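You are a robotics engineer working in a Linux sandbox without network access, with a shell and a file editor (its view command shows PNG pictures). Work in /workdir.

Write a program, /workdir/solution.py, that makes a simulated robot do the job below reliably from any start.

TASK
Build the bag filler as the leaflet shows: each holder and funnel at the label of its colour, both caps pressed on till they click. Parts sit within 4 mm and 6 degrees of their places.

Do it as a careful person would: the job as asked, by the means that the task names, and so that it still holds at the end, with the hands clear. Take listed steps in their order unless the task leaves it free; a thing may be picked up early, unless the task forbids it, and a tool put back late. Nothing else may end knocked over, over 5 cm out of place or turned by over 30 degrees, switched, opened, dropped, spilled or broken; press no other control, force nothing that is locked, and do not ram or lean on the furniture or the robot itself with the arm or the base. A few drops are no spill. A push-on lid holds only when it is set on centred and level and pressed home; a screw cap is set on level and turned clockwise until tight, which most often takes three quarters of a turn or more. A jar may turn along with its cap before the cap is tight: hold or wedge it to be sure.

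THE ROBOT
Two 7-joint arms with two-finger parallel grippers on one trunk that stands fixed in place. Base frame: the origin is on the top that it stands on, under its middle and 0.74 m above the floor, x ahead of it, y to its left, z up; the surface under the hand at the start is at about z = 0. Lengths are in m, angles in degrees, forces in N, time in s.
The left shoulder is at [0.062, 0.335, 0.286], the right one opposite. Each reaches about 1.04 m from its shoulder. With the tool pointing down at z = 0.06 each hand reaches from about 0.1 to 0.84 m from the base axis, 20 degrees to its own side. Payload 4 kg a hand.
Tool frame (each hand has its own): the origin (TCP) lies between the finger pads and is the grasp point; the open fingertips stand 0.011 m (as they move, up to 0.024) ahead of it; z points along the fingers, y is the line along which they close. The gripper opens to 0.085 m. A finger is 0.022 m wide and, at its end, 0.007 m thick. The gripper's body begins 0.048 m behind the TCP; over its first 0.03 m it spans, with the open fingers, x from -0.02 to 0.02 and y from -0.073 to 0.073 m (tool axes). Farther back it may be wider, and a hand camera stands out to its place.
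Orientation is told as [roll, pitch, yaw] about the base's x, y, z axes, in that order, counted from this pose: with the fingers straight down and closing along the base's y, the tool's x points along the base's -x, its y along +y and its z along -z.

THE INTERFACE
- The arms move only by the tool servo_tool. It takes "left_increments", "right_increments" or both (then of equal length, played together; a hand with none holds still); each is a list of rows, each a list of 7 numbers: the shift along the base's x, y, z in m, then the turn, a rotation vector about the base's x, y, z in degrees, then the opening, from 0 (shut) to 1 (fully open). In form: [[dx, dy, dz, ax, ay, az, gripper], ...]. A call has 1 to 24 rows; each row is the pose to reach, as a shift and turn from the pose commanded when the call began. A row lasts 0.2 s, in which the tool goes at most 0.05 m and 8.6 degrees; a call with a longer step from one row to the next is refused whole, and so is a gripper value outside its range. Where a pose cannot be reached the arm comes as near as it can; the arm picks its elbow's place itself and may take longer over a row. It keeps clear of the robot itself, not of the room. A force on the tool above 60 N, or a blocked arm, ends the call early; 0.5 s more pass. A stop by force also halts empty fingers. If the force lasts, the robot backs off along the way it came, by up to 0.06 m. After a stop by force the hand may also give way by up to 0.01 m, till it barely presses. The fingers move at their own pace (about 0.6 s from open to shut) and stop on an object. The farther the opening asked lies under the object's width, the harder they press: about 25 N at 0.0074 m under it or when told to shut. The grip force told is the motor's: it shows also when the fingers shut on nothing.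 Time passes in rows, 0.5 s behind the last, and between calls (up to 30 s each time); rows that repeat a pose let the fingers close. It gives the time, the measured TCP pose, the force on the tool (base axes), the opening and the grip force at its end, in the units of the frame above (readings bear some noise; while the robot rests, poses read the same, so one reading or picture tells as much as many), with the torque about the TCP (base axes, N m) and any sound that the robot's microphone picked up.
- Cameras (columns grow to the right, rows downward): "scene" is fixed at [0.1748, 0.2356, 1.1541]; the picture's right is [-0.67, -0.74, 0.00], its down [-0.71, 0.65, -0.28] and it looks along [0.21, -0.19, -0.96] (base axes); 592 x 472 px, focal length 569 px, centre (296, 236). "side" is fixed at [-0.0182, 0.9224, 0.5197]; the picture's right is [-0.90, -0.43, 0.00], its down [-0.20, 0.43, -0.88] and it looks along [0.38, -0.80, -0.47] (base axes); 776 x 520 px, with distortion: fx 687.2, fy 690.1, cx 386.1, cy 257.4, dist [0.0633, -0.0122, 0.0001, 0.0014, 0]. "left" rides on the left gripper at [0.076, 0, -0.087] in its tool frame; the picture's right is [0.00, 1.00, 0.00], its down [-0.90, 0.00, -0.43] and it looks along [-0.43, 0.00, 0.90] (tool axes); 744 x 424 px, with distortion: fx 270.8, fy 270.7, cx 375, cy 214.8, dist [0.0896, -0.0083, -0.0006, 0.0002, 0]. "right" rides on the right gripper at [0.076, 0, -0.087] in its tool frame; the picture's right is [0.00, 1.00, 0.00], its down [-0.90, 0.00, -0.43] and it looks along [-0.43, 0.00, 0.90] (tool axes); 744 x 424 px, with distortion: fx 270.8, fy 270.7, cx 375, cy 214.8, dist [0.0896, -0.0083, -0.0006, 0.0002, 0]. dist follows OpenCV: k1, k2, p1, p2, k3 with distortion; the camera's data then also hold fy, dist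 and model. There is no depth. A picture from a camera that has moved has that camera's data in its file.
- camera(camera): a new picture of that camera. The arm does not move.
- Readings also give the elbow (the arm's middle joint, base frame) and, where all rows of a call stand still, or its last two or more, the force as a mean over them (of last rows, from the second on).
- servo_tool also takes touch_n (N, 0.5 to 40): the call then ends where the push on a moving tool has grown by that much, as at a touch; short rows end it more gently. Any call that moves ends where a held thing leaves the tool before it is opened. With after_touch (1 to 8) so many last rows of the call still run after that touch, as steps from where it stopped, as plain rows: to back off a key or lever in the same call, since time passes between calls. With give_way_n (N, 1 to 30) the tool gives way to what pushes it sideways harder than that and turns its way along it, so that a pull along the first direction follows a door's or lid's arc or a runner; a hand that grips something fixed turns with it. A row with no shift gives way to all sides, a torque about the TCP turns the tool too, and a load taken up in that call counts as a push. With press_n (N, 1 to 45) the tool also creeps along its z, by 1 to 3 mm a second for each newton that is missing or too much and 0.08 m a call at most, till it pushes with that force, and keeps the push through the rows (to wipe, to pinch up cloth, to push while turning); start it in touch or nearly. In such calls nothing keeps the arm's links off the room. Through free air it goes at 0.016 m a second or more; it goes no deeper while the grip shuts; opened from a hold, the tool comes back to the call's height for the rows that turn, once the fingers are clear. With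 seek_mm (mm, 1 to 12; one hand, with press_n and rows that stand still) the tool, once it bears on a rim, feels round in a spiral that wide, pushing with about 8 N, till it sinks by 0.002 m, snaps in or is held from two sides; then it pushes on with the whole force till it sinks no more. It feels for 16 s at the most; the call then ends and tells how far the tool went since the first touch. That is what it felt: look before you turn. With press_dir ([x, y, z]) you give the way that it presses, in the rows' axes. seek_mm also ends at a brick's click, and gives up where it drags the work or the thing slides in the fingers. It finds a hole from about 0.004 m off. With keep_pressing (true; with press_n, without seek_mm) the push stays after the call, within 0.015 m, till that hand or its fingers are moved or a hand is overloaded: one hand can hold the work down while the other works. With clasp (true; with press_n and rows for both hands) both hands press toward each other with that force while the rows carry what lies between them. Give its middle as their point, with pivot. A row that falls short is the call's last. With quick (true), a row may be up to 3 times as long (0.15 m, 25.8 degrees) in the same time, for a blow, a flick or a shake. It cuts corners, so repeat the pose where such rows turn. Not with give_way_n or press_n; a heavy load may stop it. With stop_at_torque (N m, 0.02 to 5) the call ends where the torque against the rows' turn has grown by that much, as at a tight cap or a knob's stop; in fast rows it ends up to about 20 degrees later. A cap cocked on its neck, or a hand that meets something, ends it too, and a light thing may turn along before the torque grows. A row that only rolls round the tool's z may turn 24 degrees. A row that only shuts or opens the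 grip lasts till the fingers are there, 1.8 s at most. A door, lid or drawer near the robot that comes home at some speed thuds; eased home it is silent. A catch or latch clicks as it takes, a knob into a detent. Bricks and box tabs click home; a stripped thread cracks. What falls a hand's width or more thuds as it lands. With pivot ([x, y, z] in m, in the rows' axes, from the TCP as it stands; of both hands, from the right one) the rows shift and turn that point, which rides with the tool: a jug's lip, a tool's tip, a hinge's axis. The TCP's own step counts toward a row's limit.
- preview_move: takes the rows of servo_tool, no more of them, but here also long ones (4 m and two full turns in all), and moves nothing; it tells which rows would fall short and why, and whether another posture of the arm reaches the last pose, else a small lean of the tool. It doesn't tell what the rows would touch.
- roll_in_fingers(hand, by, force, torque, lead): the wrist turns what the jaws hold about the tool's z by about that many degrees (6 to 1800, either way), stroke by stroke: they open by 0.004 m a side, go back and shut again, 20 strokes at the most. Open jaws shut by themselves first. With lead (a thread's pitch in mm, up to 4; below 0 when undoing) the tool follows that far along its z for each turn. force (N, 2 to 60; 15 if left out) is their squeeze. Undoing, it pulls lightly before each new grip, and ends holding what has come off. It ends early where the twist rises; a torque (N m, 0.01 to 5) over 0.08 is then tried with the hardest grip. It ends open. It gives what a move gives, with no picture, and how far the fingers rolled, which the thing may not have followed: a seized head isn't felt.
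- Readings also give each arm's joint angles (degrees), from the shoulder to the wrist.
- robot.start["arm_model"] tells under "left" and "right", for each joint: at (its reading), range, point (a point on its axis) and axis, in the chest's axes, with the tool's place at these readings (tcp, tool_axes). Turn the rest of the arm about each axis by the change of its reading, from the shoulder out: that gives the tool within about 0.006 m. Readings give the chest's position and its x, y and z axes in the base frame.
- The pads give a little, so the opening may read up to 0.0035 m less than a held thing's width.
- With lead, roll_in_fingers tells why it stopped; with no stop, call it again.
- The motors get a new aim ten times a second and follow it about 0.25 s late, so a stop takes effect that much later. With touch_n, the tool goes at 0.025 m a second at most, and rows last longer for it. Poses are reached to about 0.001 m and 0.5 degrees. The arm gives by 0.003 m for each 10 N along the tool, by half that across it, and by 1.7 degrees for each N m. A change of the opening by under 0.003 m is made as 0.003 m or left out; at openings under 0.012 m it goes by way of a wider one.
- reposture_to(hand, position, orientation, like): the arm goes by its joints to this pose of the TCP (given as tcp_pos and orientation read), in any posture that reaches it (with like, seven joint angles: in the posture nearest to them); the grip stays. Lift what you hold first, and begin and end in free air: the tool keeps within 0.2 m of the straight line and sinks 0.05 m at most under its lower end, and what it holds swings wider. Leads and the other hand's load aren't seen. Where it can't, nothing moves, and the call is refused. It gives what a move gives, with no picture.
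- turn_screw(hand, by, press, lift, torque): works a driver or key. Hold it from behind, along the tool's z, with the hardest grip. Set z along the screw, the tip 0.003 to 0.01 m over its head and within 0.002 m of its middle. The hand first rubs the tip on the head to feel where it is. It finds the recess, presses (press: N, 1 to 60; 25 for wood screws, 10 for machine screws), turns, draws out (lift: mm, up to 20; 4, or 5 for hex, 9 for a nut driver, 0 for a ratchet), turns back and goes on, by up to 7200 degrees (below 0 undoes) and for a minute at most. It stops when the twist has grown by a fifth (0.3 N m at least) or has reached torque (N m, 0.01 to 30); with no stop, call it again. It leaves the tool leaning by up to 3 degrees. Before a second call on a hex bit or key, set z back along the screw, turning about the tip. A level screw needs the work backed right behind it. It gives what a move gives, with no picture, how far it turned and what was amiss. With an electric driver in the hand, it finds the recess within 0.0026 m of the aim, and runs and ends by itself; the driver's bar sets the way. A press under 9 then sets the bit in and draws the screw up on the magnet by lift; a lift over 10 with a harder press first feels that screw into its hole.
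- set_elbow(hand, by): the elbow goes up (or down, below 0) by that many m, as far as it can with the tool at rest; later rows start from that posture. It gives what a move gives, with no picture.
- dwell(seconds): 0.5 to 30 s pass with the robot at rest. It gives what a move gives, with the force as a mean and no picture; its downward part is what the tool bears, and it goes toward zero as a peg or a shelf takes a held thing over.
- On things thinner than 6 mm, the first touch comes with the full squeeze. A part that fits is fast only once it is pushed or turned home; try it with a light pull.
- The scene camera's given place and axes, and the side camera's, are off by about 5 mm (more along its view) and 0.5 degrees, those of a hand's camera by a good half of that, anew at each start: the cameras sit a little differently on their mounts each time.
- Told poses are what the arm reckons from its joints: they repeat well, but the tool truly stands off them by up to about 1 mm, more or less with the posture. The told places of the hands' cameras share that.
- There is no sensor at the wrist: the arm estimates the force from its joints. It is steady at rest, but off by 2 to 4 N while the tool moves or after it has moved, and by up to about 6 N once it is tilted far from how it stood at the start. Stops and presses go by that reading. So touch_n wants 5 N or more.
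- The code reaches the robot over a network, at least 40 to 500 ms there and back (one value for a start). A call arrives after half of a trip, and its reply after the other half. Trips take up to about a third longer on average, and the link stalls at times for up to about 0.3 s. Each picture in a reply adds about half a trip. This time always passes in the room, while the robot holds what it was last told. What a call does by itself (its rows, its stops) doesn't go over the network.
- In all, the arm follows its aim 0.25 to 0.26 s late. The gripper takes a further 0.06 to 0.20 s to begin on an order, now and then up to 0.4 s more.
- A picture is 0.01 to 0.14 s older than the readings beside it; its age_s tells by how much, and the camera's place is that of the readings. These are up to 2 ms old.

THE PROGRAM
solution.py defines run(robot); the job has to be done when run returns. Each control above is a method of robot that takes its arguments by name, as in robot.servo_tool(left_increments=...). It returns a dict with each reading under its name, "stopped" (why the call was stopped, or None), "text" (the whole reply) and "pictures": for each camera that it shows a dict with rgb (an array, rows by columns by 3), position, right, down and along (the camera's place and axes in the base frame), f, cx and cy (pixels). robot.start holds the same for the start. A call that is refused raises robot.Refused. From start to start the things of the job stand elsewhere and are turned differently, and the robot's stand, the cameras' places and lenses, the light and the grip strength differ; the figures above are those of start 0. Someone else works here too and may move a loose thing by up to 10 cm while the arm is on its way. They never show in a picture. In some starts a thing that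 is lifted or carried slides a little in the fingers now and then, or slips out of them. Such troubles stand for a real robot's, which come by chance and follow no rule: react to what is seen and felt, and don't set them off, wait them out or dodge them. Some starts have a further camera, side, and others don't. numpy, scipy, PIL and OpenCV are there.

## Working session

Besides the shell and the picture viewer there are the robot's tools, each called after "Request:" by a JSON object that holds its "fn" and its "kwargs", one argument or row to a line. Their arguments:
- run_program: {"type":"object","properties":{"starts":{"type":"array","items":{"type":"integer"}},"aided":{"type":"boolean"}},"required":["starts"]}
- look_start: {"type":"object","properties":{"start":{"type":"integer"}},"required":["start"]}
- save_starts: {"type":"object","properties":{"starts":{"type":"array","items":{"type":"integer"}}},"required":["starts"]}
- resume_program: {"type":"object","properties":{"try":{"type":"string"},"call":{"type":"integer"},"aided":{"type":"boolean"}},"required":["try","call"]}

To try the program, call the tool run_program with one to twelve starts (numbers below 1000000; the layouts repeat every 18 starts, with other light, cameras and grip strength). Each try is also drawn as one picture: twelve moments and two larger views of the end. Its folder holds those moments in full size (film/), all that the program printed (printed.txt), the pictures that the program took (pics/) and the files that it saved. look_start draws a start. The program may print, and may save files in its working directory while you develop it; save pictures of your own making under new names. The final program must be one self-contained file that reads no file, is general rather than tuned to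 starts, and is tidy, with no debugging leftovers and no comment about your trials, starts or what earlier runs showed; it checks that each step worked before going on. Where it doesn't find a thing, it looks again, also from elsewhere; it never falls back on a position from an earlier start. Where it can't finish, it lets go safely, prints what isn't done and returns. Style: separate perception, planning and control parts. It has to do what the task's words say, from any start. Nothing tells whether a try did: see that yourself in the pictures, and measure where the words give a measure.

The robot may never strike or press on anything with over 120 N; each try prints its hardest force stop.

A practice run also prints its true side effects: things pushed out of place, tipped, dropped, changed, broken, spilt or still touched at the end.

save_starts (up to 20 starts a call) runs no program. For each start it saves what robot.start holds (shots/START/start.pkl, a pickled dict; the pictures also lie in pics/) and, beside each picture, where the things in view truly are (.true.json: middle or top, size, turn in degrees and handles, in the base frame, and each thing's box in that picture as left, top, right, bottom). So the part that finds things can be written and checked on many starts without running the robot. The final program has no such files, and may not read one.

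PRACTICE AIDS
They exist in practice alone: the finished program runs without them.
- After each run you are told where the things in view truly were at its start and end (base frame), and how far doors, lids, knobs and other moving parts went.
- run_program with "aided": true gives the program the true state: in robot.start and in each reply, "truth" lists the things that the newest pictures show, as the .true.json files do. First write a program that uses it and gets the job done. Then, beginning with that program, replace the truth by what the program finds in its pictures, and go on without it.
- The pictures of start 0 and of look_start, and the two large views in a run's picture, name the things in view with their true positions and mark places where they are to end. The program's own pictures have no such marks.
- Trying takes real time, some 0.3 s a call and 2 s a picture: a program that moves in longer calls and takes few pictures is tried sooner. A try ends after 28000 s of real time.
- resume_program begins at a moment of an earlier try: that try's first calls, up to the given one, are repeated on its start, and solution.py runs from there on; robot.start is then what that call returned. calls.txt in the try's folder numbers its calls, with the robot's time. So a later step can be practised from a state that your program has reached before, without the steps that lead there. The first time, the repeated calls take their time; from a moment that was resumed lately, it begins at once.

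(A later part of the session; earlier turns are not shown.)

```bash
cd /workdir; cat src/24_fit.py src/30_room.py src/32_scene.py
```

```text
# ======================================================================================================
# Perception: fitting shapes to the edges in pictures
# ======================================================================================================

PIXEL_SLIPS = np.array([slip for slip in itertools.product(np.arange(-1.5, 2, 0.5), repeat=2) if np.hypot(*slip) < 1.6])


@dataclass(eq=False)
class Thing:
    """A thing and its pose. It is examined once it was seen from near, and doubted while it needs another look."""
    kind: Kind
    pose: np.ndarray
    colour: str = ""
    examined: bool = False
    doubted: bool = False

    @property
    def shape(self):
        return self.kind.shape

    @property
    def middle(self):
        return carry(self.pose, self.shape.middle)

    def at(self, pose):
        return Thing(self.kind, pose, self.colour)

    def turned(self, about):
        """The thing turned about its middle, by a rotation vector in degrees."""
        centring = shift(*self.shape.middle)
        return self.at(nudged(self.pose @ centring, np.r_[0, 0, 0, np.radians(about)]) @ inverse(centring))

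    def flipped(self):
        return [self.turned(degrees * self.pose[:3, 1]) for degrees in self.kind.flips]

    def hides(self, eye, points):
        inward = inverse(self.pose)
        return self.shape.hides(carry(inward, eye), carry(inward, points))


class Sighting:
    """The edges of one thing that one picture should show."""

    def __init__(self, view, thing, others=(), gap=3.0):
        self.view, self.thing = view, thing
        shape = thing.shape
        chosen, rim = shape.edges_from(carry(inverse(thing.pose), view.eye))
        self.points, self.tangents, self.rim = shape.points[chosen], shape.tangents[chosen], rim
        pixels, normals = self.in_picture()
        cells = np.column_stack([pixels // gap, np.abs(normals[:, 0]) > 0.7, rim]) @ [4, 4096, 2, 1]
        keep = np.unique(cells, return_index=True)[1]
        keep = keep[view.framed(pixels[keep])]
        places = carry(thing.pose, self.points[keep])
        shown = view.past_gripper(places)
        for blocker in (thing, *others):
            shown[shown] = ~blocker.hides(view.eye, places[shown])
        self._keep(keep[shown])

    def _keep(self, which):
        self.points, self.tangents, self.rim = self.points[which], self.tangents[which], self.rim[which]

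    def __len__(self):
        return len(self.points)

    def in_picture(self):
        """Where the edge points show, and the directions across the edges there."""
        pixels, ahead = self.view.project(carry(self.thing.pose, [self.points, self.points + 0.0002 * self.tangents]))
        return pixels, unit(ahead - pixels)[:, ::-1] * [1, -1]

    def crossings(self, reach):
        """Along a line across each edge: where the picture has edges (pixels), their clearness and their contrast."""
        pixels, normals = self.in_picture()
        offsets = np.arange(-reach - 2, reach + 2.1, 0.5)
        lines = pixels[:, None] + offsets[:, None] * normals[:, None]
        beside = normals[:, None, ::-1] * [1, -1]
        colours = sample(self.view.rgb, np.stack([lines - 1.2 * beside, lines, lines + 1.2 * beside])).mean(0)
        slopes = np.linalg.norm(colours[:, 3:] - colours[:, :-3], axis=2)
        before, here, after = slopes[:, :-2], slopes[:, 1:-1], slopes[:, 2:]
        offsets = offsets[1:-4] + 0.75 + 0.25 * (after - before) / np.maximum(2 * here - before - after, 1e-6)
        contrast = np.where((here > before) & (here >= after), here / (colours.mean(2)[:, 2:-3] + 30), 0)
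        return np.clip(offsets, -reach - 1, reach + 1), contrast ** 2 / (contrast ** 2 + 0.07 ** 2), contrast

    def match(self, reach):
        """How far across each edge the picture's own edge lies, in pixels, and how clear it is, from 0 to 1."""
        offsets, clearness, contrast = self.crossings(reach)
        best = np.arange(len(self)), (clearness * contrast ** 0.3 / (1 + 2 * (offsets / reach) ** 2)).argmax(1)
        return offsets[best], clearness[best]

    def equations(self, reach):
        """Misses in pixels, their weights, and how a shift of each edge point in the room would change them."""
        misses, clearness = self.match(reach)
        places, normals = carry(self.thing.pose, self.points), self.in_picture()[1]
        moved = self.view.project(places + 0.0001 * np.vstack([np.zeros(3), np.eye(3)])[:, None])
        slopes = ((moved[1:] - moved[0]) * normals).sum(2).T / 0.0001
        weights = clearness * np.where(self.rim, 1, 0.4) / (1 + (misses / (0.3 * reach)) ** 2) ** 2
        return misses, weights, slopes, places

    def agreement(self):
        """For each edge point, how well the picture bears it out, from 0 to 1. As a whole it may be a little off."""
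        offsets, clearness, _ = self.crossings(2.5)
        best = np.arange(len(self))[:, None], np.argsort(-clearness, axis=1)[:, :2]
        misses = offsets[best] - (PIXEL_SLIPS @ self.in_picture()[1].T)[..., None]
        fits = (clearness[best] * np.exp(-0.5 * (misses / 0.65) ** 2)).max(2)
        return fits[np.argmax(fits.sum(1))]


def stiffness(spreads, axes=np.eye(3)):
    """How firmly a pose is believed, from its spreads along (m) and about (degrees) the axes."""
    both = np.kron(np.eye(2), axes)
    return both @ np.diag(np.r_[spreads[:3], np.radians(spreads[3:])] ** -2.0) @ both.T


LOOSE = stiffness((0.02, 0.02, 0.004, 8, 8, 20))
FLAT = stiffness((0.02, 0.02, 0.0003, 0.1, 0.1, 20))
ROUGHLY_FLAT = stiffness((0.02, 0.02, 0.004, 0.5, 0.5, 3))
MOUNT_BELIEF = stiffness((0.003, 0.003, 0.005, 0.3, 0.3, 0.3))
VIEW_BELIEF = stiffness((0.0004, 0.0004, 0.0004, 0.05, 0.05, 0.05))
WIDE = (9, 7, 5, 4, 3, 2, 2)


def moments(slopes, places, pivot):
    """From the effects of shifting points, the effects of shifting them all and of turning them about a pivot."""
    return np.hstack([slopes, np.cross(places - pivot, slopes)])


def fit(thing, views, belief=LOOSE, others=(), reaches=(6, 4, 3, 2, 2), expected=None):
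    """Moves the thing till its edges lie on those in the views; belief ties it to the expected pose."""
    expected = thing.pose if expected is None else expected
    for reach in reaches:
        offset = step_between(nudged(expected, np.zeros(6)), thing.pose)
        offset[:3] = thing.middle - carry(expected, thing.shape.middle)
        matrix, vector = belief.copy(), -belief @ offset
        if not thing.kind.period:
            matrix[3:, 3:] += 1e7 * np.outer(thing.pose[:3, 2], thing.pose[:3, 2])
        for sighting in sightings(thing, views, others):
            misses, weights, slopes, places = sighting.equations(reach)
            rows = moments(slopes, places, thing.middle)
            weighted = rows.T * weights * min(1, 60 / len(sighting)) ** 0.5
            matrix, vector = matrix + weighted @ rows, vector + weighted @ misses
        centring = shift(*thing.shape.middle)
        thing.pose = nudged(thing.pose @ centring, np.linalg.solve(matrix, vector)) @ inverse(centring)
    return thing


def sightings(thing, views, others=()):
    others = [other for other in others if other is not thing and other.kind not in BOARDS]
    return [sighting for sighting in (Sighting(view, thing, others) for view in views) if len(sighting) >= 8]


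@dataclass
class Room:
    """The table between its back wall and its side wall, the shelf over it and the robot's own post."""
    back: float
    side: float

    @cached_property
    def post(self):
        return [box((-0.11, 0.075), (-0.055, 0.055), (0, 0.135)),
                Solid(shift(-0.085, 0, 0.44) @ turn(Y, -12.4), (0.03, 0.03, 0.33), 0.03)]

    @property
    def solids(self):
        far = (-1, 1.5)
        return [box(far, far, (-0.1, 0)), box((self.back - 0.372, 1), far, (0.657, 0.69)),
                box((self.back - 0.008, 1), far, (0, 1)), box(far, (-1, self.side + 0.008), (0, 1)), *self.post]

    @staticmethod
    def unseen(height):
        """The space in which things of that height may stand."""
        return [box((0.05, 0.75), (-0.7, 0.95), (0, BOARD_TOP + height))]

    @property
    def unseen_leaflet(self):
        """The space in which the leaflet may lean."""
        return [Solid(shift(self.back - 0.11, 0.12, 0.133) @ turn(Y, 36) @ shift(0.05), (0.055, 0.38, 0.165))]

    def has_table_at(self, points):
        x, y = points[..., 0], points[..., 1]
        free = (x > 0.0) & (x < self.back - 0.012) & (y > self.side + 0.012) & (y < self.side + 1.49)
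        return free & (np.hypot(x - 0.06, np.abs(y) - 0.33) > 0.05) & ((x > 0.08) | (np.abs(y) > 0.06))


def read_room(views):
    """The room as the views show it; a wall that doesn't show is taken to be as near as it can be."""
    return Room(find_wall(views, X, (0.56, 0.9)) or 0.62, -(find_wall(views, -Y, (0.42, 0.95)) or 0.49))


# ======================================================================================================
# Perception: the state of the job
# ======================================================================================================

RESTING = stiffness((0.01, 0.01, 0.0002, 0.3, 0.3, 10))
STANDING = stiffness((0.005, 0.005, 0.0002, 0.1, 0.1, 2))
SET_DOWN = stiffness((0.003, 0.003, 0.001, 2, 2, 3))
DOUBTFUL = 0.27
SEATED_METRES, SEATED_DEGREES = 0.003, 4.0


@dataclass(eq=False)
class Slot:
    """A place in the filler: its pose on the base, how far its part goes in, and the slot whose part takes it.
    A part that has to be pressed home is let go that much short of its place."""
    name: str
    kind: Kind
    colour: str
    pose: np.ndarray
    depth: float
    host: "Slot" = None
    short: float = 0.0

    def takes(self, thing):
        return (thing.kind, thing.colour) == (self.kind, self.colour)


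def leaflet_steps(colours):
    """The slots, step by step as the leaflet fills them, for labels of these colours."""
    stations = [(x / 1000, colour) for x, colour in zip(STATIONS, colours)]
    ends = [(x / 1000, name) for x, name in zip(ENDS, ("first", "second"))]
    holders = [Slot(f"{colour} holder", HOLDER, colour, shift(x, 0, 0.018), 0.008) for x, colour in stations]
    uprights = [Slot(f"{name} upright", UPRIGHT, "brown", shift(x, 0, 0.006), 0.02) for x, name in ends]
    deck = Slot("deck", DECK, "", shift(z=0.124), 0.022)
    caps = [Slot(f"{name} cap", CAP, "black", shift(x, 0, 0.134), 0.007, deck, 0.005) for x, name in ends]
    funnels = [Slot(f"{colour} funnel", FUNNEL, colour, shift(x, 0, 0.09), 0.044, deck) for x, colour in stations]
    stoppers = [Slot(f"stopper of the {funnel.name}", STOPPER, "white", funnel.pose @ shift(z=0.031), 0.016, funnel)
                for funnel in funnels]
    return [holders, uprights, [deck], caps, funnels, stoppers]


def spins(kind):
    """The turns about its own axis that leave a thing looking the same."""
    return np.array([turn(Z, degrees) for degrees in range(0, 360, kind.period or 15)])


def misfit(thing, pose):
    """How far the thing is from a pose, in m and in degrees, whatever its spin."""
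    local = inverse(pose) @ thing.pose
    period = thing.kind.period
    spin = abs((heading(local[:, 0]) + period / 2) % period - period / 2) if period else 0
    return np.linalg.norm(thing.middle - carry(pose, thing.shape.middle)), max(angle_between(local[:3, 2], Z), spin)


def rested(thing):
    """The thing set level, and down on the table or a board, where it nearly is so."""
    lean = angle_between(thing.pose[:3, 2], Z)
    if lean < 4 and np.ptp(thing.shape.corners[:, :2] @ thing.pose[2, :2]) < 0.005:
        thing.pose = thing.turned(lean * unit(np.cross(thing.pose[:3, 2], Z))).pose
    lowest = carry(thing.pose, thing.shape.corners)[:, 2].min()
    drop = min(lowest, lowest - BOARD_TOP, key=abs)
    if abs(drop) < 0.003:
        thing.pose = shift(z=-drop) @ thing.pose
    return thing


def followed(thing, views, belief, others, reach=0.006):
    """The thing as the views show it near its pose, and how well they bear it out."""
    seen = thing.at(scan(thing, views, square_of_shifts(X, Y, reach, 0.001))[1])
    plain = fit(thing.at(thing.pose), views, belief, others, (4, 3, 2, 2))
    seen = likeliest([plain, fit(seen, views, belief, others, (4, 3, 2, 2), thing.pose)], views, others)
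    return support(seen, views, others), seen


def seen_in_hand(thing, view, downs):
    """The held thing as the view shows it: as it was gripped, else slid along one of the downs, else turned too."""
    axes, pads = view.tool[:3, :3], shift(*view.tool[:3, 3])
    across = axes[:, 1]

    def slid(direction, distance):
        along = unit(direction - across * (direction @ across))
        belief = stiffness((0.00007, 0.001, 0.002, 0.2, 0.2, 0.2), np.column_stack([np.cross(across, along), across, along]))
        return fit(thing.at(shift(*distance * along) @ thing.pose), [view], belief, reaches=(3, 2, 2))

    shifts = square_of_shifts(axes[:, 0], axes[:, 2], 0.018, 0.001)
    turned = sorted((scan(thing.at(pads @ turn(across, pitch) @ inverse(pads) @ thing.pose), [view], shifts)
                     for pitch in range(-40, 41, 4)), key=itemgetter(0))[-3:]
    rivals = {0.0: [slid(np.cross(across, thing.middle - view.eye), 0)],
              0.05: [slid(down, distance) for down in downs for distance in np.arange(0.003, 0.02, 0.002)],
              0.22: [fit(thing.at(pose), [view], stiffness((0.005, 0.001, 0.003, 0.4, 4, 0.4), axes)) for _, pose in turned]}
    best = {doubt: likeliest(guesses, [view]) for doubt, guesses in rivals.items()}
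    return best[max(best, key=lambda doubt: max(support(best[doubt], [view]) - doubt, DOUBTFUL))]


class Scene:
    """Where everything is, as far as the pictures have shown it."""

    def __init__(self, room, base, views):
        self.room, self.base = room, base
        self.steps = leaflet_steps(label_colours(base, views)[1])
        self.slots = [slot for step in self.steps for slot in step]
        self.loose, self.seated, self.fixtures, self.alarms = [], {}, [], Counter()
        self.find_fixtures(views)

    @property
    def things(self):
        return [self.base, *self.fixtures, *self.loose, *self.seated.values()]

    def others(self, thing):
        return [other for other in self.things if other is not thing]

    def part_in(self, slot):
        return Thing(slot.kind, self.base.pose @ slot.pose, slot.colour)

    def move_base(self, pose):
        for part in self.seated.values():
            part.pose = pose @ inverse(self.base.pose) @ part.pose
        self.base.pose = pose

    def open_slots(self):
        """The empty slots of the first step that has any."""
        return next(filter(None, ([slot for slot in step if slot not in self.seated] for step in self.steps)), [])

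    def next_parts(self):
        """Pairs of a loose thing and an open slot that takes it."""
        return [(thing, slot) for slot in self.open_slots() for thing in self.loose if slot.takes(thing)]

    def missing(self):
        """How many parts of each kind and colour are neither in their slots nor known elsewhere."""
        wanted = Counter((slot.kind, slot.colour) for slot in self.slots if slot not in self.seated)
        return wanted - Counter((thing.kind, thing.colour) for thing in self.loose)

    def is_gone(self, thing, views):
        """Whether the views show the thing's place well, and not the thing."""
        views, others = nearest_views(views, thing.middle, 4), self.others(thing)
        if edge_evidence(thing, views, others)[1] < 25 or support(thing, views, others) > DOUBTFUL:
            return False
        return followed(thing, views, RESTING, others, 0.003)[0] < LIKELY

    def shows(self, thing, view, belief, least=LIKELY):
        """The thing as the view shows it near its pose; None if it isn't there, or seems another way round."""
        others = self.others(thing)
        score, seen = followed(thing, [view], belief, others)
        return seen if score > least and (thing.examined or right_way_round(seen, [view], belief, others) is seen) else None

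    def still_has(self, thing, view, reach, least=LIKELY):
        """Whether the view shows the loose thing that near its pose. It then takes the new pose."""
        seen = self.shows(thing, view, RESTING, least)
        if seen is None or misfit(seen, thing.pose)[0] > reach:
            return False
        thing.pose = seen.pose
        return True

    def goal(self, slot):
        """The slot's part where it is to be let go."""
        return Thing(slot.kind, shift(z=slot.short) @ self.base.pose @ slot.pose, slot.colour)

    def locate(self, slot, view, held):
        """The slot's goal, going by the view of what takes its part or else of what bears that; None if neither shows."""
        bearer, score = slot, 0
        while score < LIKELY:
            if bearer is None:
                return None
            bearer = bearer.host
            host = self.seated.get(bearer, self.base)
            score, seen = followed(host, [view], STANDING, [*self.others(host), held])
        if host is self.base:
            self.move_base(seen.pose)
            return self.goal(slot)
        host.pose = seen.pose
        return self.goal(slot).at(shift(z=slot.short) @ levelled(host.pose @ inverse(bearer.pose) @ slot.pose))

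    def is_in(self, thing, slot):
        metres, degrees = misfit(thing, self.part_in(slot).pose)
        return slot.takes(thing) and metres < SEATED_METRES + slot.short and degrees < SEATED_DEGREES * (2 if slot.short else 1)

    def sits_in(self, thing, slot, view):
        """Whether the view shows the thing, which was just set there, in the slot."""
        seen = self.shows(thing, view, SET_DOWN)
        thing.pose = (seen or thing).pose
        return seen is not None and self.is_in(thing, slot)

    def seat(self, thing, slot):
        self.loose.remove(thing)
        self.seated[slot] = self.part_in(slot)

    def find_fixtures(self, views):
        boards = [fit(Thing(kind, pose), views, FLAT, [self.base])
                  for kind in BOARDS for pose in flat_guesses(kind, BOARD_TOP, views)[:1]]
        self.fixtures = [*boards, find_leaflet(views, self.room)]

    def refit(self, views):
        """Sets the poses right after the cameras' mounts have been."""
        for thing in self.loose:
            rested(fit(thing, nearest_views(views, thing.middle, 6), others=self.things))
        for thing in self.fixtures:
            fit(thing, views, FLAT, [self.base])

    def revise(self, views, anyhow=True):
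        """Forgets the parts that the views show to be gone, and looks in them for all that are missing."""
        if self.base.doubted or self.is_gone(self.base, views):
            base = find_base(views)
            self.base.doubted = base is None
            self.move_base((base or self.base).pose)
        self.loose = [thing for thing in self.loose if not self.is_gone(thing, views)]
        self.seated = {slot: part for slot, part in self.seated.items() if not self.is_gone(part, views)}
        for part in self.seated.values():
            part.doubted = False
        for slot in self.open_slots() if anyhow else []:
            if self.missing()[slot.kind, slot.colour]:
                self.find_at(slot, views)
        missing = self.missing()
        for kind, colour in sorted(missing, key=lambda part: (DECK, UPRIGHT, FUNNEL, HOLDER, CAP, STOPPER).index(part[0])):
            found = [find_deck(views, self.things, self.room, anyhow)] if kind is DECK else \
                find_loose(kind, colour, missing[kind, colour], views, self.things, self.room, anyhow)
            self.loose += [rested(thing) for thing in found if thing]

    def find_at(self, slot, views):
        """Looks for a missing part that has fallen into its slot, or nearly so."""
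        goal, things = self.goal(slot), self.things
        views = nearest_views(views, goal.middle, 6)
        if views and not any(accounts_for(thing, goal.middle) for thing in self.loose):
            guesses = [fit(guess, views, others=things, reaches=WIDE) for guess in (leaned(goal, views[:4]), goal)]
            thing = likeliest(guesses, views, things)
            if support(thing, views, things) > LIKELY:
                thing.doubted = True
                self.loose.append(thing)

    def notice(self, view, but=None):
        """Doubts the parts that the view doesn't show in their places, each twice at most; whether there are any."""
        gone = [thing for thing in (*self.loose, *self.seated.values()) if thing is not but and self.alarms[thing] < 2
                and np.linalg.norm(thing.middle - view.eye) < 0.36 and self.is_gone(thing, [view])]
        self.alarms.update(gone)
        for thing in gone:
            thing.doubted = True
        return bool(gone)

    def identify(self, thing, views):
        """Works out anew, from close views, how a loose thing rests. It is forgotten if they don't show it."""
        others, seen = self.others(thing), thing
        if views:
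            guesses = [fit(thing.at(thing.pose), views, others=others, reaches=WIDE)]
            if thing.colour:
                guesses += resting_near(thing.kind, thing.colour, thing.middle, views, others, 0.012)
                if max(support(guess, views, others) for guess in guesses) < SURE:
                    guesses += tumbled_near(thing.kind, thing.colour, thing.middle, views, others)
            seen = right_way_round(likeliest(guesses, views, others), views, LOOSE, others)
        thing.pose, thing.examined, thing.doubted = rested(seen).pose, True, False
        if support(seen, views, others) < LIKELY:
            self.loose.remove(thing)
```

```bash
cd /workdir; cat src/28_find.py
```

```text
# ======================================================================================================
# Perception: finding things
# ======================================================================================================

TABLE_XS, TABLE_YS = np.arange(-0.06, 0.74, 0.004), np.arange(-0.72, 0.96, 0.004)
ANY_HEIGHTS, SIGHT = np.arange(0.015, 0.2, 0.014), 0.5
LIKELY, SURE = 0.42, 0.6


def nearest_views(views, point, count, size=0.03):
    """The views that show the place best: near ones, the newest first among equals, from differing sides."""
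    probes = point + size * np.array([X, -X, Y, -Y, 0 * Z])
    rays = np.reshape([view.eye - point for view in views], (-1, 3))
    merits = np.array([view.lookup(view.open_pixels, probes)[1].mean() for view in views]) ** 2
    distances = np.linalg.norm(rays, axis=1)
    merits *= (distances < SIGHT + size) / np.maximum(distances, 0.15) ** 2 * np.linspace(0.95, 1, len(views))
    chosen = []
    while len(chosen) < count and merits.max(initial=0) > 1:
        best = np.argmax(merits)
        chosen.append(views[best])
        merits *= 1 - np.exp((unit(rays) @ unit(rays[best]) - 1) / 0.03) * 0.8
        merits[best] = 0
    return chosen


def peaks(scores, spacing, least):
    """Indices of the local maxima, the highest first."""
    tops = np.argwhere((scores == ndimage.maximum_filter(scores, spacing)) & (scores > least))
    return [tuple(index) for index in tops[np.argsort(-scores[tuple(tops.T)])]]


def edge_evidence(thing, views, others=()):
    """How much of the thing's edges the views bear out, and how much they should show."""
    earned = possible = 0.0
    for sighting in sightings(thing, views, others):
        weights = np.where(sighting.rim, 1, 0.4) * min(1, 200 / len(sighting)) ** 0.5
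        earned, possible = earned + weights @ sighting.agreement(), possible + weights.sum()
    return earned, possible


def in_sight(points, view, thing, others):
    """Which of a thing's points the view shows, past the gripper and the other things."""
    shown = sample(view.open_pixels, view.project(points)) > 0
    for other in others:
        shown &= other is thing or other.kind in BOARDS or ~other.hides(view.eye, points)
    return shown


def material_share(thing, views, others=()):
    """How much of the thing shows its material, from 0 to 1. In a shadow, white may show as black."""
    core, shares = carry(thing.pose, thing.shape.core), []
    for view in views:
        values = view.material_at(thing.colour, core)[0]
        values += view.material_at("black", core)[0] if thing.colour == "white" else 0
        shares += list(values[in_sight(core, view, thing, others)])
    return np.sum(shares) / (len(shares) + 1)


def mouth_evidence(thing, views, others=()):
    """Above zero where the views show the thing's open end as patchy, below zero where it is as even as a wall."""
    mouth, evidence = carry(thing.pose, thing.kind.mouth), 0.0
    for view in views:
        shown = in_sight(mouth, view, thing, others)
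        if shown.mean() > 0.5:
            facing = unit(view.eye - mouth.mean(0)) @ unit(mouth.mean(0) - thing.middle)
            patchiness = np.log(view.lookup(view.rgb, mouth[shown])[0].max(1) + 8.0).std()
            evidence += ramp(facing, 0.25, 0.6) * (patchiness - 0.3)
    return evidence


def support(thing, views, others=()):
    """How well the views bear the thing out, from 0 to 1, by its edges and its material."""
    earned, possible = edge_evidence(thing, views, others)
    return earned / (possible + 3) * (ramp(material_share(thing, views, others), 0, 0.3) if thing.colour else 1)


def merit(thing, views, others=(), upright_first=False):
    """How many edges the thing explains, less a toll for all that it should show."""
    earned, possible = edge_evidence(thing, views, others)
    return earned * (1 + upright_first * np.interp(thing.pose[2, 2], (-1, 0, 1), (-0.12, 0, 0.04))) - 0.35 * possible


def likeliest(things, views, others=(), upright_first=False):
    return max(things, key=lambda thing: merit(thing, views, others, upright_first))


def right_way_round(thing, views, belief, others):
    """The thing itself, or the thing flipped if the views show its open end elsewhere."""
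    if not thing.kind.flips:
        return thing
    ways = [thing] + [fit(way, views, belief, others) for way in thing.flipped()]
    return max(ways, key=lambda way: merit(way, views, others) + 200 * mouth_evidence(way, views, others) + 8 * (way is thing))


def flat_guesses(kind, height, views):
    """Poses at which the outline of a flat thing's top, at that height, lies on edges; the best first."""
    ground = ground_grid(TABLE_XS, TABLE_YS, height)
    evidence, counts = np.zeros((DIRECTIONS, *ground.shape[:2]), np.float32), np.full(ground.shape[:2], 0.3, np.float32)
    for view in views:
        pixels = view.project(ground)
        shown = (sample(view.open_pixels, pixels) > 0) & (np.linalg.norm(ground - view.eye, axis=2) < SIGHT)
        along_x, along_y = (slope[shown] for slope in np.gradient(pixels, axis=(0, 1)))
        for index, angle in enumerate(np.pi * np.arange(DIRECTIONS) / DIRECTIONS):
            normals = (np.cos(angle) * along_y - np.sin(angle) * along_x)[:, ::-1] * [1, -1]
            evidence[index][shown] += layer_values(view, direction_of(normals), pixels[shown])
        counts += shown
    border = int(np.linalg.norm(kind.shape.high[:2]) / 0.004) + 2
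    evidence = np.pad((evidence / counts).astype(np.uint16), ((0, 0), (border, border), (border, border)))
    top = kind.shape.bodies[0].rings[-1, 0]
    rim = np.flatnonzero((np.abs(kind.shape.points[:, 2] - top) < 1e-4) & (kind.shape.printed | kind.shape.creased))
    rim, yaws = rim[::len(rim) // 120 + 1], np.arange(0, kind.period, 1.5)
    scores = np.zeros((len(yaws), *counts.shape), np.uint16)
    for score, yaw in zip(scores, yaws):
        cells = np.round(carry(turn(Z, yaw), kind.shape.points[rim]) / 0.004).astype(int) + border
        for (row, column, _), index in zip(cells, direction_of(carry(turn(Z, yaw + 90), kind.shape.tangents[rim]))):
            score += evidence[index, row:row + len(TABLE_XS), column:column + len(TABLE_YS)]
    best = scores.max(0)
    return [shift(TABLE_XS[row], TABLE_YS[column], height - top) @ turn(Z, yaws[scores[:, row, column].argmax()])
            for row, column in peaks(best, 9, 0.6 * best.max())[:3]]


def layer_values(view, layers, pixels):
    """For each pixel place, the value in its own layer of the view."""
    rows, columns = view.rgb.shape[:2]
    stacked = np.stack([pixels[..., 0], np.clip(pixels[..., 1], 0, rows - 1) + layers * rows], -1)
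    return sample(view.layers.reshape(-1, columns), stacked)


def unexplained_pixels(view, known):
    """A mask of the pixels that show neither the gripper nor a known thing that stands up from the table."""
    mask = view.open_pixels.copy()
    for thing in known:
        pixels = view.project(carry(thing.pose, thing.shape.points[::3]))
        pixels = pixels[view.framed(pixels, -150)]
        if thing.kind not in (*BOARDS, BASE, DECK) and len(pixels) > 2:
            cv2.fillConvexPoly(mask, cv2.convexHull(pixels.astype(np.int32)), 0)
    return cv2.erode(mask, np.ones((3, 3)))


def material_places(kind, material, heights, views, known, room):
    """Places where the views agree on the material and no known thing accounts for it; the best first."""
    found, masks = [], [unexplained_pixels(view, known) for view in views]
    for height in heights:
        ground = ground_grid(TABLE_XS, TABLE_YS, height)
        sums, counts = np.zeros(ground.shape[:2]), np.full(ground.shape[:2], 0.5)
        for view, mask in zip(views, masks):
            pixels = view.project(ground)
            shown = (sample(mask, pixels) > 0) & (np.linalg.norm(ground - view.eye, axis=2) < SIGHT)
            sums += sample(view.layers[DIRECTIONS + MATERIALS.index(material)], pixels) / 255 * shown
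            counts += shown
        shares = ramp(sums / counts, 0.2, 1) * room.has_table_at(ground)
        spread = np.clip(kind.shape.high[0] / 0.007, 1.5, 3)
        scores = ndimage.gaussian_filter(shares, spread) - 0.8 * ndimage.gaussian_filter(shares, 4 * spread)
        found += [(scores[index], ground[index]) for index in peaks(scores, 7, 0.04)]
    places = []
    for _, place in sorted(found, key=itemgetter(0), reverse=True):
        if all(np.linalg.norm((place - other) * [1, 1, 0.25]) > 0.018 for other in places):
            places.append(place)
    return places


def accounts_for(thing, place):
    """Whether the place lies in the thing or, if that is the leaflet, behind it."""
    local = carry(inverse(thing.pose), place)
    if thing.kind is LEAFLET:
        local[2] = max(local[2], 0)
    return thing.kind not in BOARDS and (np.abs(local - thing.shape.middle) < np.ptp(thing.shape.corners, axis=0) / 2 + 0.004).all()


def scan(thing, views, shifts):
    """The best of the shifts for a thing whose turn is about right, and its score."""
    scores, weight = np.zeros(len(shifts)), 0.3
    core = carry(thing.pose, thing.shape.core[::2])
    for view in views:
        sighting = Sighting(view, thing, gap=5.0)
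        if len(sighting) < 5:
            continue
        pixels, normals = sighting.in_picture()
        places, layers = carry(thing.pose, sighting.points), direction_of(normals)
        weights = np.where(sighting.rim, 1, 0.4)
        weights /= weights.sum()
        if thing.colour:
            places = np.vstack([places, core])
            layers = np.r_[layers, [DIRECTIONS + MATERIALS.index(thing.colour)] * len(core)]
            weights = np.r_[weights, [0.4 / len(core)] * len(core)]
        moved = view.project(places + 0.001 * np.vstack([np.zeros(3), np.eye(3)])[:, None]).astype(np.float32)
        pixels = moved[0] + np.tensordot(shifts.astype(np.float32) * 1000, moved[1:] - moved[0], 1)
        scores, weight = scores + layer_values(view, layers, pixels) @ weights / 255, weight + 1
    return scores.max() / weight, shift(*shifts[scores.argmax()]) @ thing.pose


def floor_heights(place, known):
    """The heights at which something near the place may stand: the table's, a board's, or either."""
    beyond = min([np.max(np.abs(carry(inverse(board.pose), place)[:2]) - board.shape.high[:2])
                  for board in known if board.kind in BOARDS], default=0.0)
    return [height for height, possible in ((0.0, beyond > -0.02), (BOARD_TOP, beyond < 0.03)) if possible]


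def resting_guesses(kind, place, heights):
    """The poses in which a thing of the kind may rest with its middle or, lying long, either end over the place."""
    for tip in kind.tips:
        standing = abs(tip[2, 2]) > 0.9
        yaws = np.arange(0, kind.period or 1, 12) if standing else np.arange(0, 360, 15)
        offsets = (0,) if standing or kind.may_lean else (-0.02, 0.02)
        for yaw, offset, height in itertools.product(yaws, offsets, heights):
            yield shift(place[0], place[1], height) @ turn(Z, yaw) @ shift(*offset * tip[:2, 2]) @ kind.shape.resting(tip)


def tumbled_guesses(kind, place):
    """Poses of a thing of the kind, turned in every way, with its middle or, if it is long, either end at the place."""
    for tilt, spin in itertools.product(range(0, 91 if kind.flips else 181, 18), range(0, kind.period or 1, 22)):
        yaws = np.linspace(0, 360, int(20 * np.sin(np.radians(tilt))) + 1, endpoint=False)
        for yaw, offset in itertools.product(yaws, (0,) if kind.may_lean else (-0.018, 0.018)):
            yield shift(*place) @ turn(Z, yaw) @ turn(Y, tilt) @ turn(Z, spin) @ shift(*offset * Z - kind.shape.middle)


def leaned(thing, views):
    """The thing, tipped step by step for as long as it then fits the views better."""
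    shifts = cube_of_shifts(0.002, 0.002)
    score, pose = scan(thing, views, shifts)
    for degrees in (9, 9, 5):
        tipped = [thing.at(pose).turned(degrees * axis) for axis in np.vstack([np.eye(3), -np.eye(3)])]
        score, pose = max([(score, pose)] + [scan(other, views, shifts) for other in tipped], key=itemgetter(0))
    return thing.at(pose)


def promising(things, views, shifts, count):
    """The best few of many guesses for one thing, each shifted to where it fits best, and each pointing its own way."""
    rough, chosen = sorted((scan(thing, views, shifts) for thing in things), key=itemgetter(0), reverse=True), []
    for score, pose in rough:
        if len(chosen) < count and score > max(0.75 * rough[0][0], 0.3) and all(
                angle_between(pose[:3, 2], other.pose[:3, 2]) > 25 for other in chosen):
            chosen.append(things[0].at(pose))
    return chosen


def resting_near(kind, colour, place, views, known, reach=0.024):
    """Poses in which the views may show a thing of that kind near the place, on the table or a board."""
    guesses = [Thing(kind, pose, colour) for pose in resting_guesses(kind, place, floor_heights(place, known))]
    things = promising(guesses, views[:4], square_of_shifts(X, Y, reach, 0.003), 6)
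    things += [leaned(thing, views[:4]) for thing in things if kind.may_lean and thing.pose[2, 2] > -0.5]
    return [fit(thing, views, others=known) for thing in things]


def tumbled_near(kind, colour, place, views, known):
    """Poses in which the views may show a thing of that kind near the place, whatever holds it up."""
    guesses = [Thing(kind, pose, colour) for pose in tumbled_guesses(kind, place)]
    things = [leaned(thing, views[:4]) for thing in promising(guesses, views[:4], cube_of_shifts(0.0175, 0.0035), 8)]
    return [fit(way, views, others=known, reaches=WIDE) for thing in things for way in (thing, *thing.flipped())]


def find_loose(kind, colour, count, views, known, room, anyhow=False):
    """Up to that many things of a kind that are not among the known ones; if asked, also ones that have tumbled."""
    found = []
    searches = [(resting_near, kind.seen_at, 4 * count + 3), (tumbled_near, ANY_HEIGHTS, 3)]
    for poses_near, heights, tries in searches[:1 + anyhow]:
        for place in material_places(kind, colour, heights, views, known, room):
            sure = [thing for score, thing in found if score > SURE]
            if len(sure) >= count or not tries:
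                break
            if not any(accounts_for(thing, place) for thing in known + sure):
                tries, near = tries - 1, nearest_views(views, place, 6)
                things = near and poses_near(kind, colour, place, near, known + sure)
                thing = things and likeliest(things, near, known + sure, upright_first=True)
                if thing and not any(accounts_for(other, thing.middle) for other in known + sure):
                    found.append((support(thing, near, known + sure), thing))
                    thing.doubted = found[-1][0] < SURE or poses_near is tumbled_near
    things = []
    for score, thing in sorted(found, key=itemgetter(0), reverse=True):
        if score > LIKELY and not any(accounts_for(other, thing.middle) for other in things):
            things.append(thing)
    return things[:count]


def find_leaflet(views, room):
    """The leaflet, which leans against the back wall."""
    leaning = turn(Z, -90) @ LEAFLET.shape.resting(LEAFLET.tips[0])
    shifts, things = square_of_shifts(X, Y, 0.015, 0.003), []
    for y in np.arange(-0.2, 0.45, 0.025):
        thing = Thing(LEAFLET, shift(room.back - 0.1, y) @ leaning)
        things.append(thing.at(scan(thing, views, shifts)[1]))
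    return fit(likeliest(things, views), views, FLAT)


def label_colours(base, views):
    """The colours of the base's labels, in the order of its stations, and how clearly they show, from 0 to 1."""
    patch = square_of_shifts(3 * X, Y, 0.008, 0.002)
    points = carry(base.pose, [label.middle + label.rings[0, 0] * Z + patch for label in LABELS])
    shares = {}
    for colour in COLOURS:
        values, shown = np.array([view.material_at(colour, points) for view in views]).swapaxes(0, 1)
        shares[colour] = (values * shown).sum((0, 2)) / (shown.sum((0, 2)) + 1)
    return max(((np.mean([shares[colour][station] for station, colour in enumerate(order)]), order)
                for order in itertools.permutations(COLOURS)), key=itemgetter(0))


def find_base(views):
    """The base, told from other outlines by its labels; None if it doesn't show."""
    guesses = [Thing(BASE, pose @ turn(Z, yaw)) for pose in flat_guesses(BASE, 0.026, views) for yaw in (0, 180)]
    clearness = [label_colours(guess, views)[0] for guess in guesses]
    return fit(guesses[np.argmax(clearness)], views, FLAT, reaches=WIDE) if max(clearness) > 0.3 else None


def straight_edges(view):
    """The long straight edges in a view, each as the pair of rays to its ends."""
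    intrinsics = np.column_stack([np.diag([*view.focal, 0])[:, :2], [*view.centre, 1]])
    grey = cv2.undistort(cv2.cvtColor(view.rgb, cv2.COLOR_RGB2GRAY), intrinsics, np.asarray(view.lens))
    found = cv2.createLineSegmentDetector().detect(grey)[0]
    ends = np.reshape([] if found is None else found, (-1, 2, 2))
    ends = ends[np.linalg.norm(ends[:, 0] - ends[:, 1], axis=1) > 50]
    return np.insert((ends - view.centre) / view.focal, 2, 1, axis=2) @ view.pose[:3, :3].T


def crossed_edges(views):
    """The lines in the room, as pairs of ends, where a straight edge of one view may be one of another."""
    lines, edges = [np.zeros((0, 2, 3))], {view: straight_edges(view) for view in views}
    for first, second in itertools.permutations(views, 2):
        planes = unit(np.cross(edges[second][:, 0], edges[second][:, 1]))
        slopes = np.einsum("aei,bi->abe", edges[first], planes)
        depths = (planes @ (second.eye - first.eye))[:, None] / np.where(slopes == 0, 1e-9, slopes)
        ends = first.eye + depths[..., None] * edges[first][:, None]
        near = np.linalg.norm(ends[:, :, None] - np.array([first.eye, second.eye])[:, None], axis=-1) < SIGHT
        lines.append(ends[((np.abs(slopes) > 0.1) & (depths > 0) & (np.abs(ends[..., 2] - 0.08) < 0.085) & near.all(2)).all(2)])
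    return np.vstack(lines)


def unexplained_lines(views, known, room, count):
    """Long straight edges in the room that the views agree on and no known thing accounts for; the best first."""
    lines = crossed_edges(views)
    lines = lines[(np.abs(np.linalg.norm(lines[:, 1] - lines[:, 0], axis=1) - 0.19) < 0.13) & room.has_table_at(lines.mean(1))]
    points = np.linspace(lines[:, 0], lines[:, 1], 12, axis=1)
    depths = np.max([thing.shape.depth(carry(inverse(thing.pose), points)) for thing in known], axis=0)
    points = points[(depths > -0.002).mean(1) < 0.4]
    lengths = np.linalg.norm(points[:, -1] - points[:, 0], axis=1)
    sums, counts = np.zeros(len(points)), np.full(len(points), 18.0)
    for view in views:
        pixels = view.project(points)
        shown = (sample(view.open_pixels, pixels) > 0) & (np.linalg.norm(points - view.eye, axis=2) < SIGHT)
        normals = np.gradient(pixels, axis=1)[..., ::-1] * [1, -1]
        sums, counts = sums + (layer_values(view, direction_of(normals), pixels) * shown).sum(1), counts + shown.sum(1)
    chosen = []
    for line in points[np.argsort(-sums / counts * lengths ** 0.25)[:400]]:
        if len(chosen) < count and all(np.linalg.norm(np.cross(line - other[0], unit(other[-1] - other[0])), axis=1).max() > 0.012
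                                       for other in chosen):
            chosen.append(line)
    return chosen


def decks_along(line, views):
    """The poses that fit the views best for a deck that has one of its long upper edges on the line."""
    along = unit(line[-1] - line[0])
    across = unit(np.cross(Z, along))
    on_line = frame(along, across, np.cross(along, across), line.mean(0))
    play = max(DECK.shape.high[0] - np.linalg.norm(line[-1] - line[0]) / 2, 0) + 0.006
    guesses = [Thing(DECK, on_line @ turn(X, roll) @ shift(slide, side * DECK.shape.high[1], -DECK.shape.high[2]))
               for side in (-1, 1) for roll in range(-84, 85, 12) for slide in np.arange(-play + 0.02, play + 0.02, 0.04)]
    shifts = np.arange(-0.02, 0.021, 0.002)[:, None] * along
    return [Thing(DECK, pose) for _, pose in sorted((scan(guess, views, shifts) for guess in guesses), key=itemgetter(0))[-2:]]


def find_deck(views, known, room, anyhow=False):
    """The deck, on its risers or wherever else it lies flat or, if asked, leans; None if it doesn't show."""
    def near(deck):
        return nearest_views(views, deck.middle, 6, 0.1)

    def best(guesses):
        decks = [fit(deck, near(deck), others=known, reaches=WIDE) for deck in guesses]
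        decks = [deck for deck in decks if support(deck, near(deck), known) > LIKELY and room.has_table_at(deck.middle)
                 and not any(accounts_for(thing, deck.middle) for thing in known)]
        return sorted(decks, key=lambda deck: merit(deck, near(deck), known))[-1:]

    decks = best(Thing(DECK, pose) for height in (0.026, 0.018, 0.01, 0.036) for pose in flat_guesses(DECK, height, views))
    if anyhow and not any(support(deck, near(deck), known) > SURE for deck in decks):
        decks = best(decks + [deck for line in unexplained_lines(views, known, room, 8)
                              for deck in decks_along(line, nearest_views(views, line.mean(0), 3, 0.1))])
        for deck in decks:
            deck.doubted = True
    return next(iter(decks), None)


def calibrate(base, views, mounts, reaches=(0.015, 0.003)):
    """Moves the base and the cameras' mounts till all views, each a little off by itself, agree on the base."""
    spans = {id(block): slice(6 * index, 6 * index + 6) for index, block in enumerate([base, *mounts, *views])}
    belief = block_diag(FLAT, *[MOUNT_BELIEF] * len(mounts), *[VIEW_BELIEF] * len(views))
    for reach in reaches:
        level = shift(*base.pose[:2, 3]) @ turn(Z, heading(base.pose[:, 0]))
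        offsets = [step_between(level, base.pose)] + [step_between(np.eye(4), mount) for mount in mounts]
        matrix, vector = belief.copy(), -belief @ np.r_[np.concatenate(offsets), np.zeros(6 * len(views))]
        for view in views:
            if len(Sighting(view, base)) < 150:
                continue
            seen = fit(base.at(scan(base, [view], square_of_shifts(X, Y, reach, 0.0015))[1]), [view], ROUGHLY_FLAT)
            if support(seen, [view]) < 0.5:
                continue
            sighting = Sighting(view, seen)
            misses, weights, slopes, places = sighting.equations(2)
            misses += (slopes * (places - carry(base.pose, sighting.points))).sum(1)
            rows = np.zeros((len(misses), len(vector)))
            rows[:, spans[id(base)]] = moments(slopes, places, base.pose[:3, 3])
            rows[:, spans[id(view)]] = rows[:, spans[id(view.mount)]] = \
                -moments(slopes, places, view.eye) @ np.kron(np.eye(2), view.told[:3, :3])
            matrix, vector = matrix + (rows.T * weights) @ rows, vector + (rows.T * weights) @ misses
        steps = np.linalg.solve(matrix, vector)
        base.pose = nudged(base.pose, steps[spans[id(base)]])
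        for mount in mounts:
            mount[:] = nudged(mount, steps[spans[id(mount)]])
```

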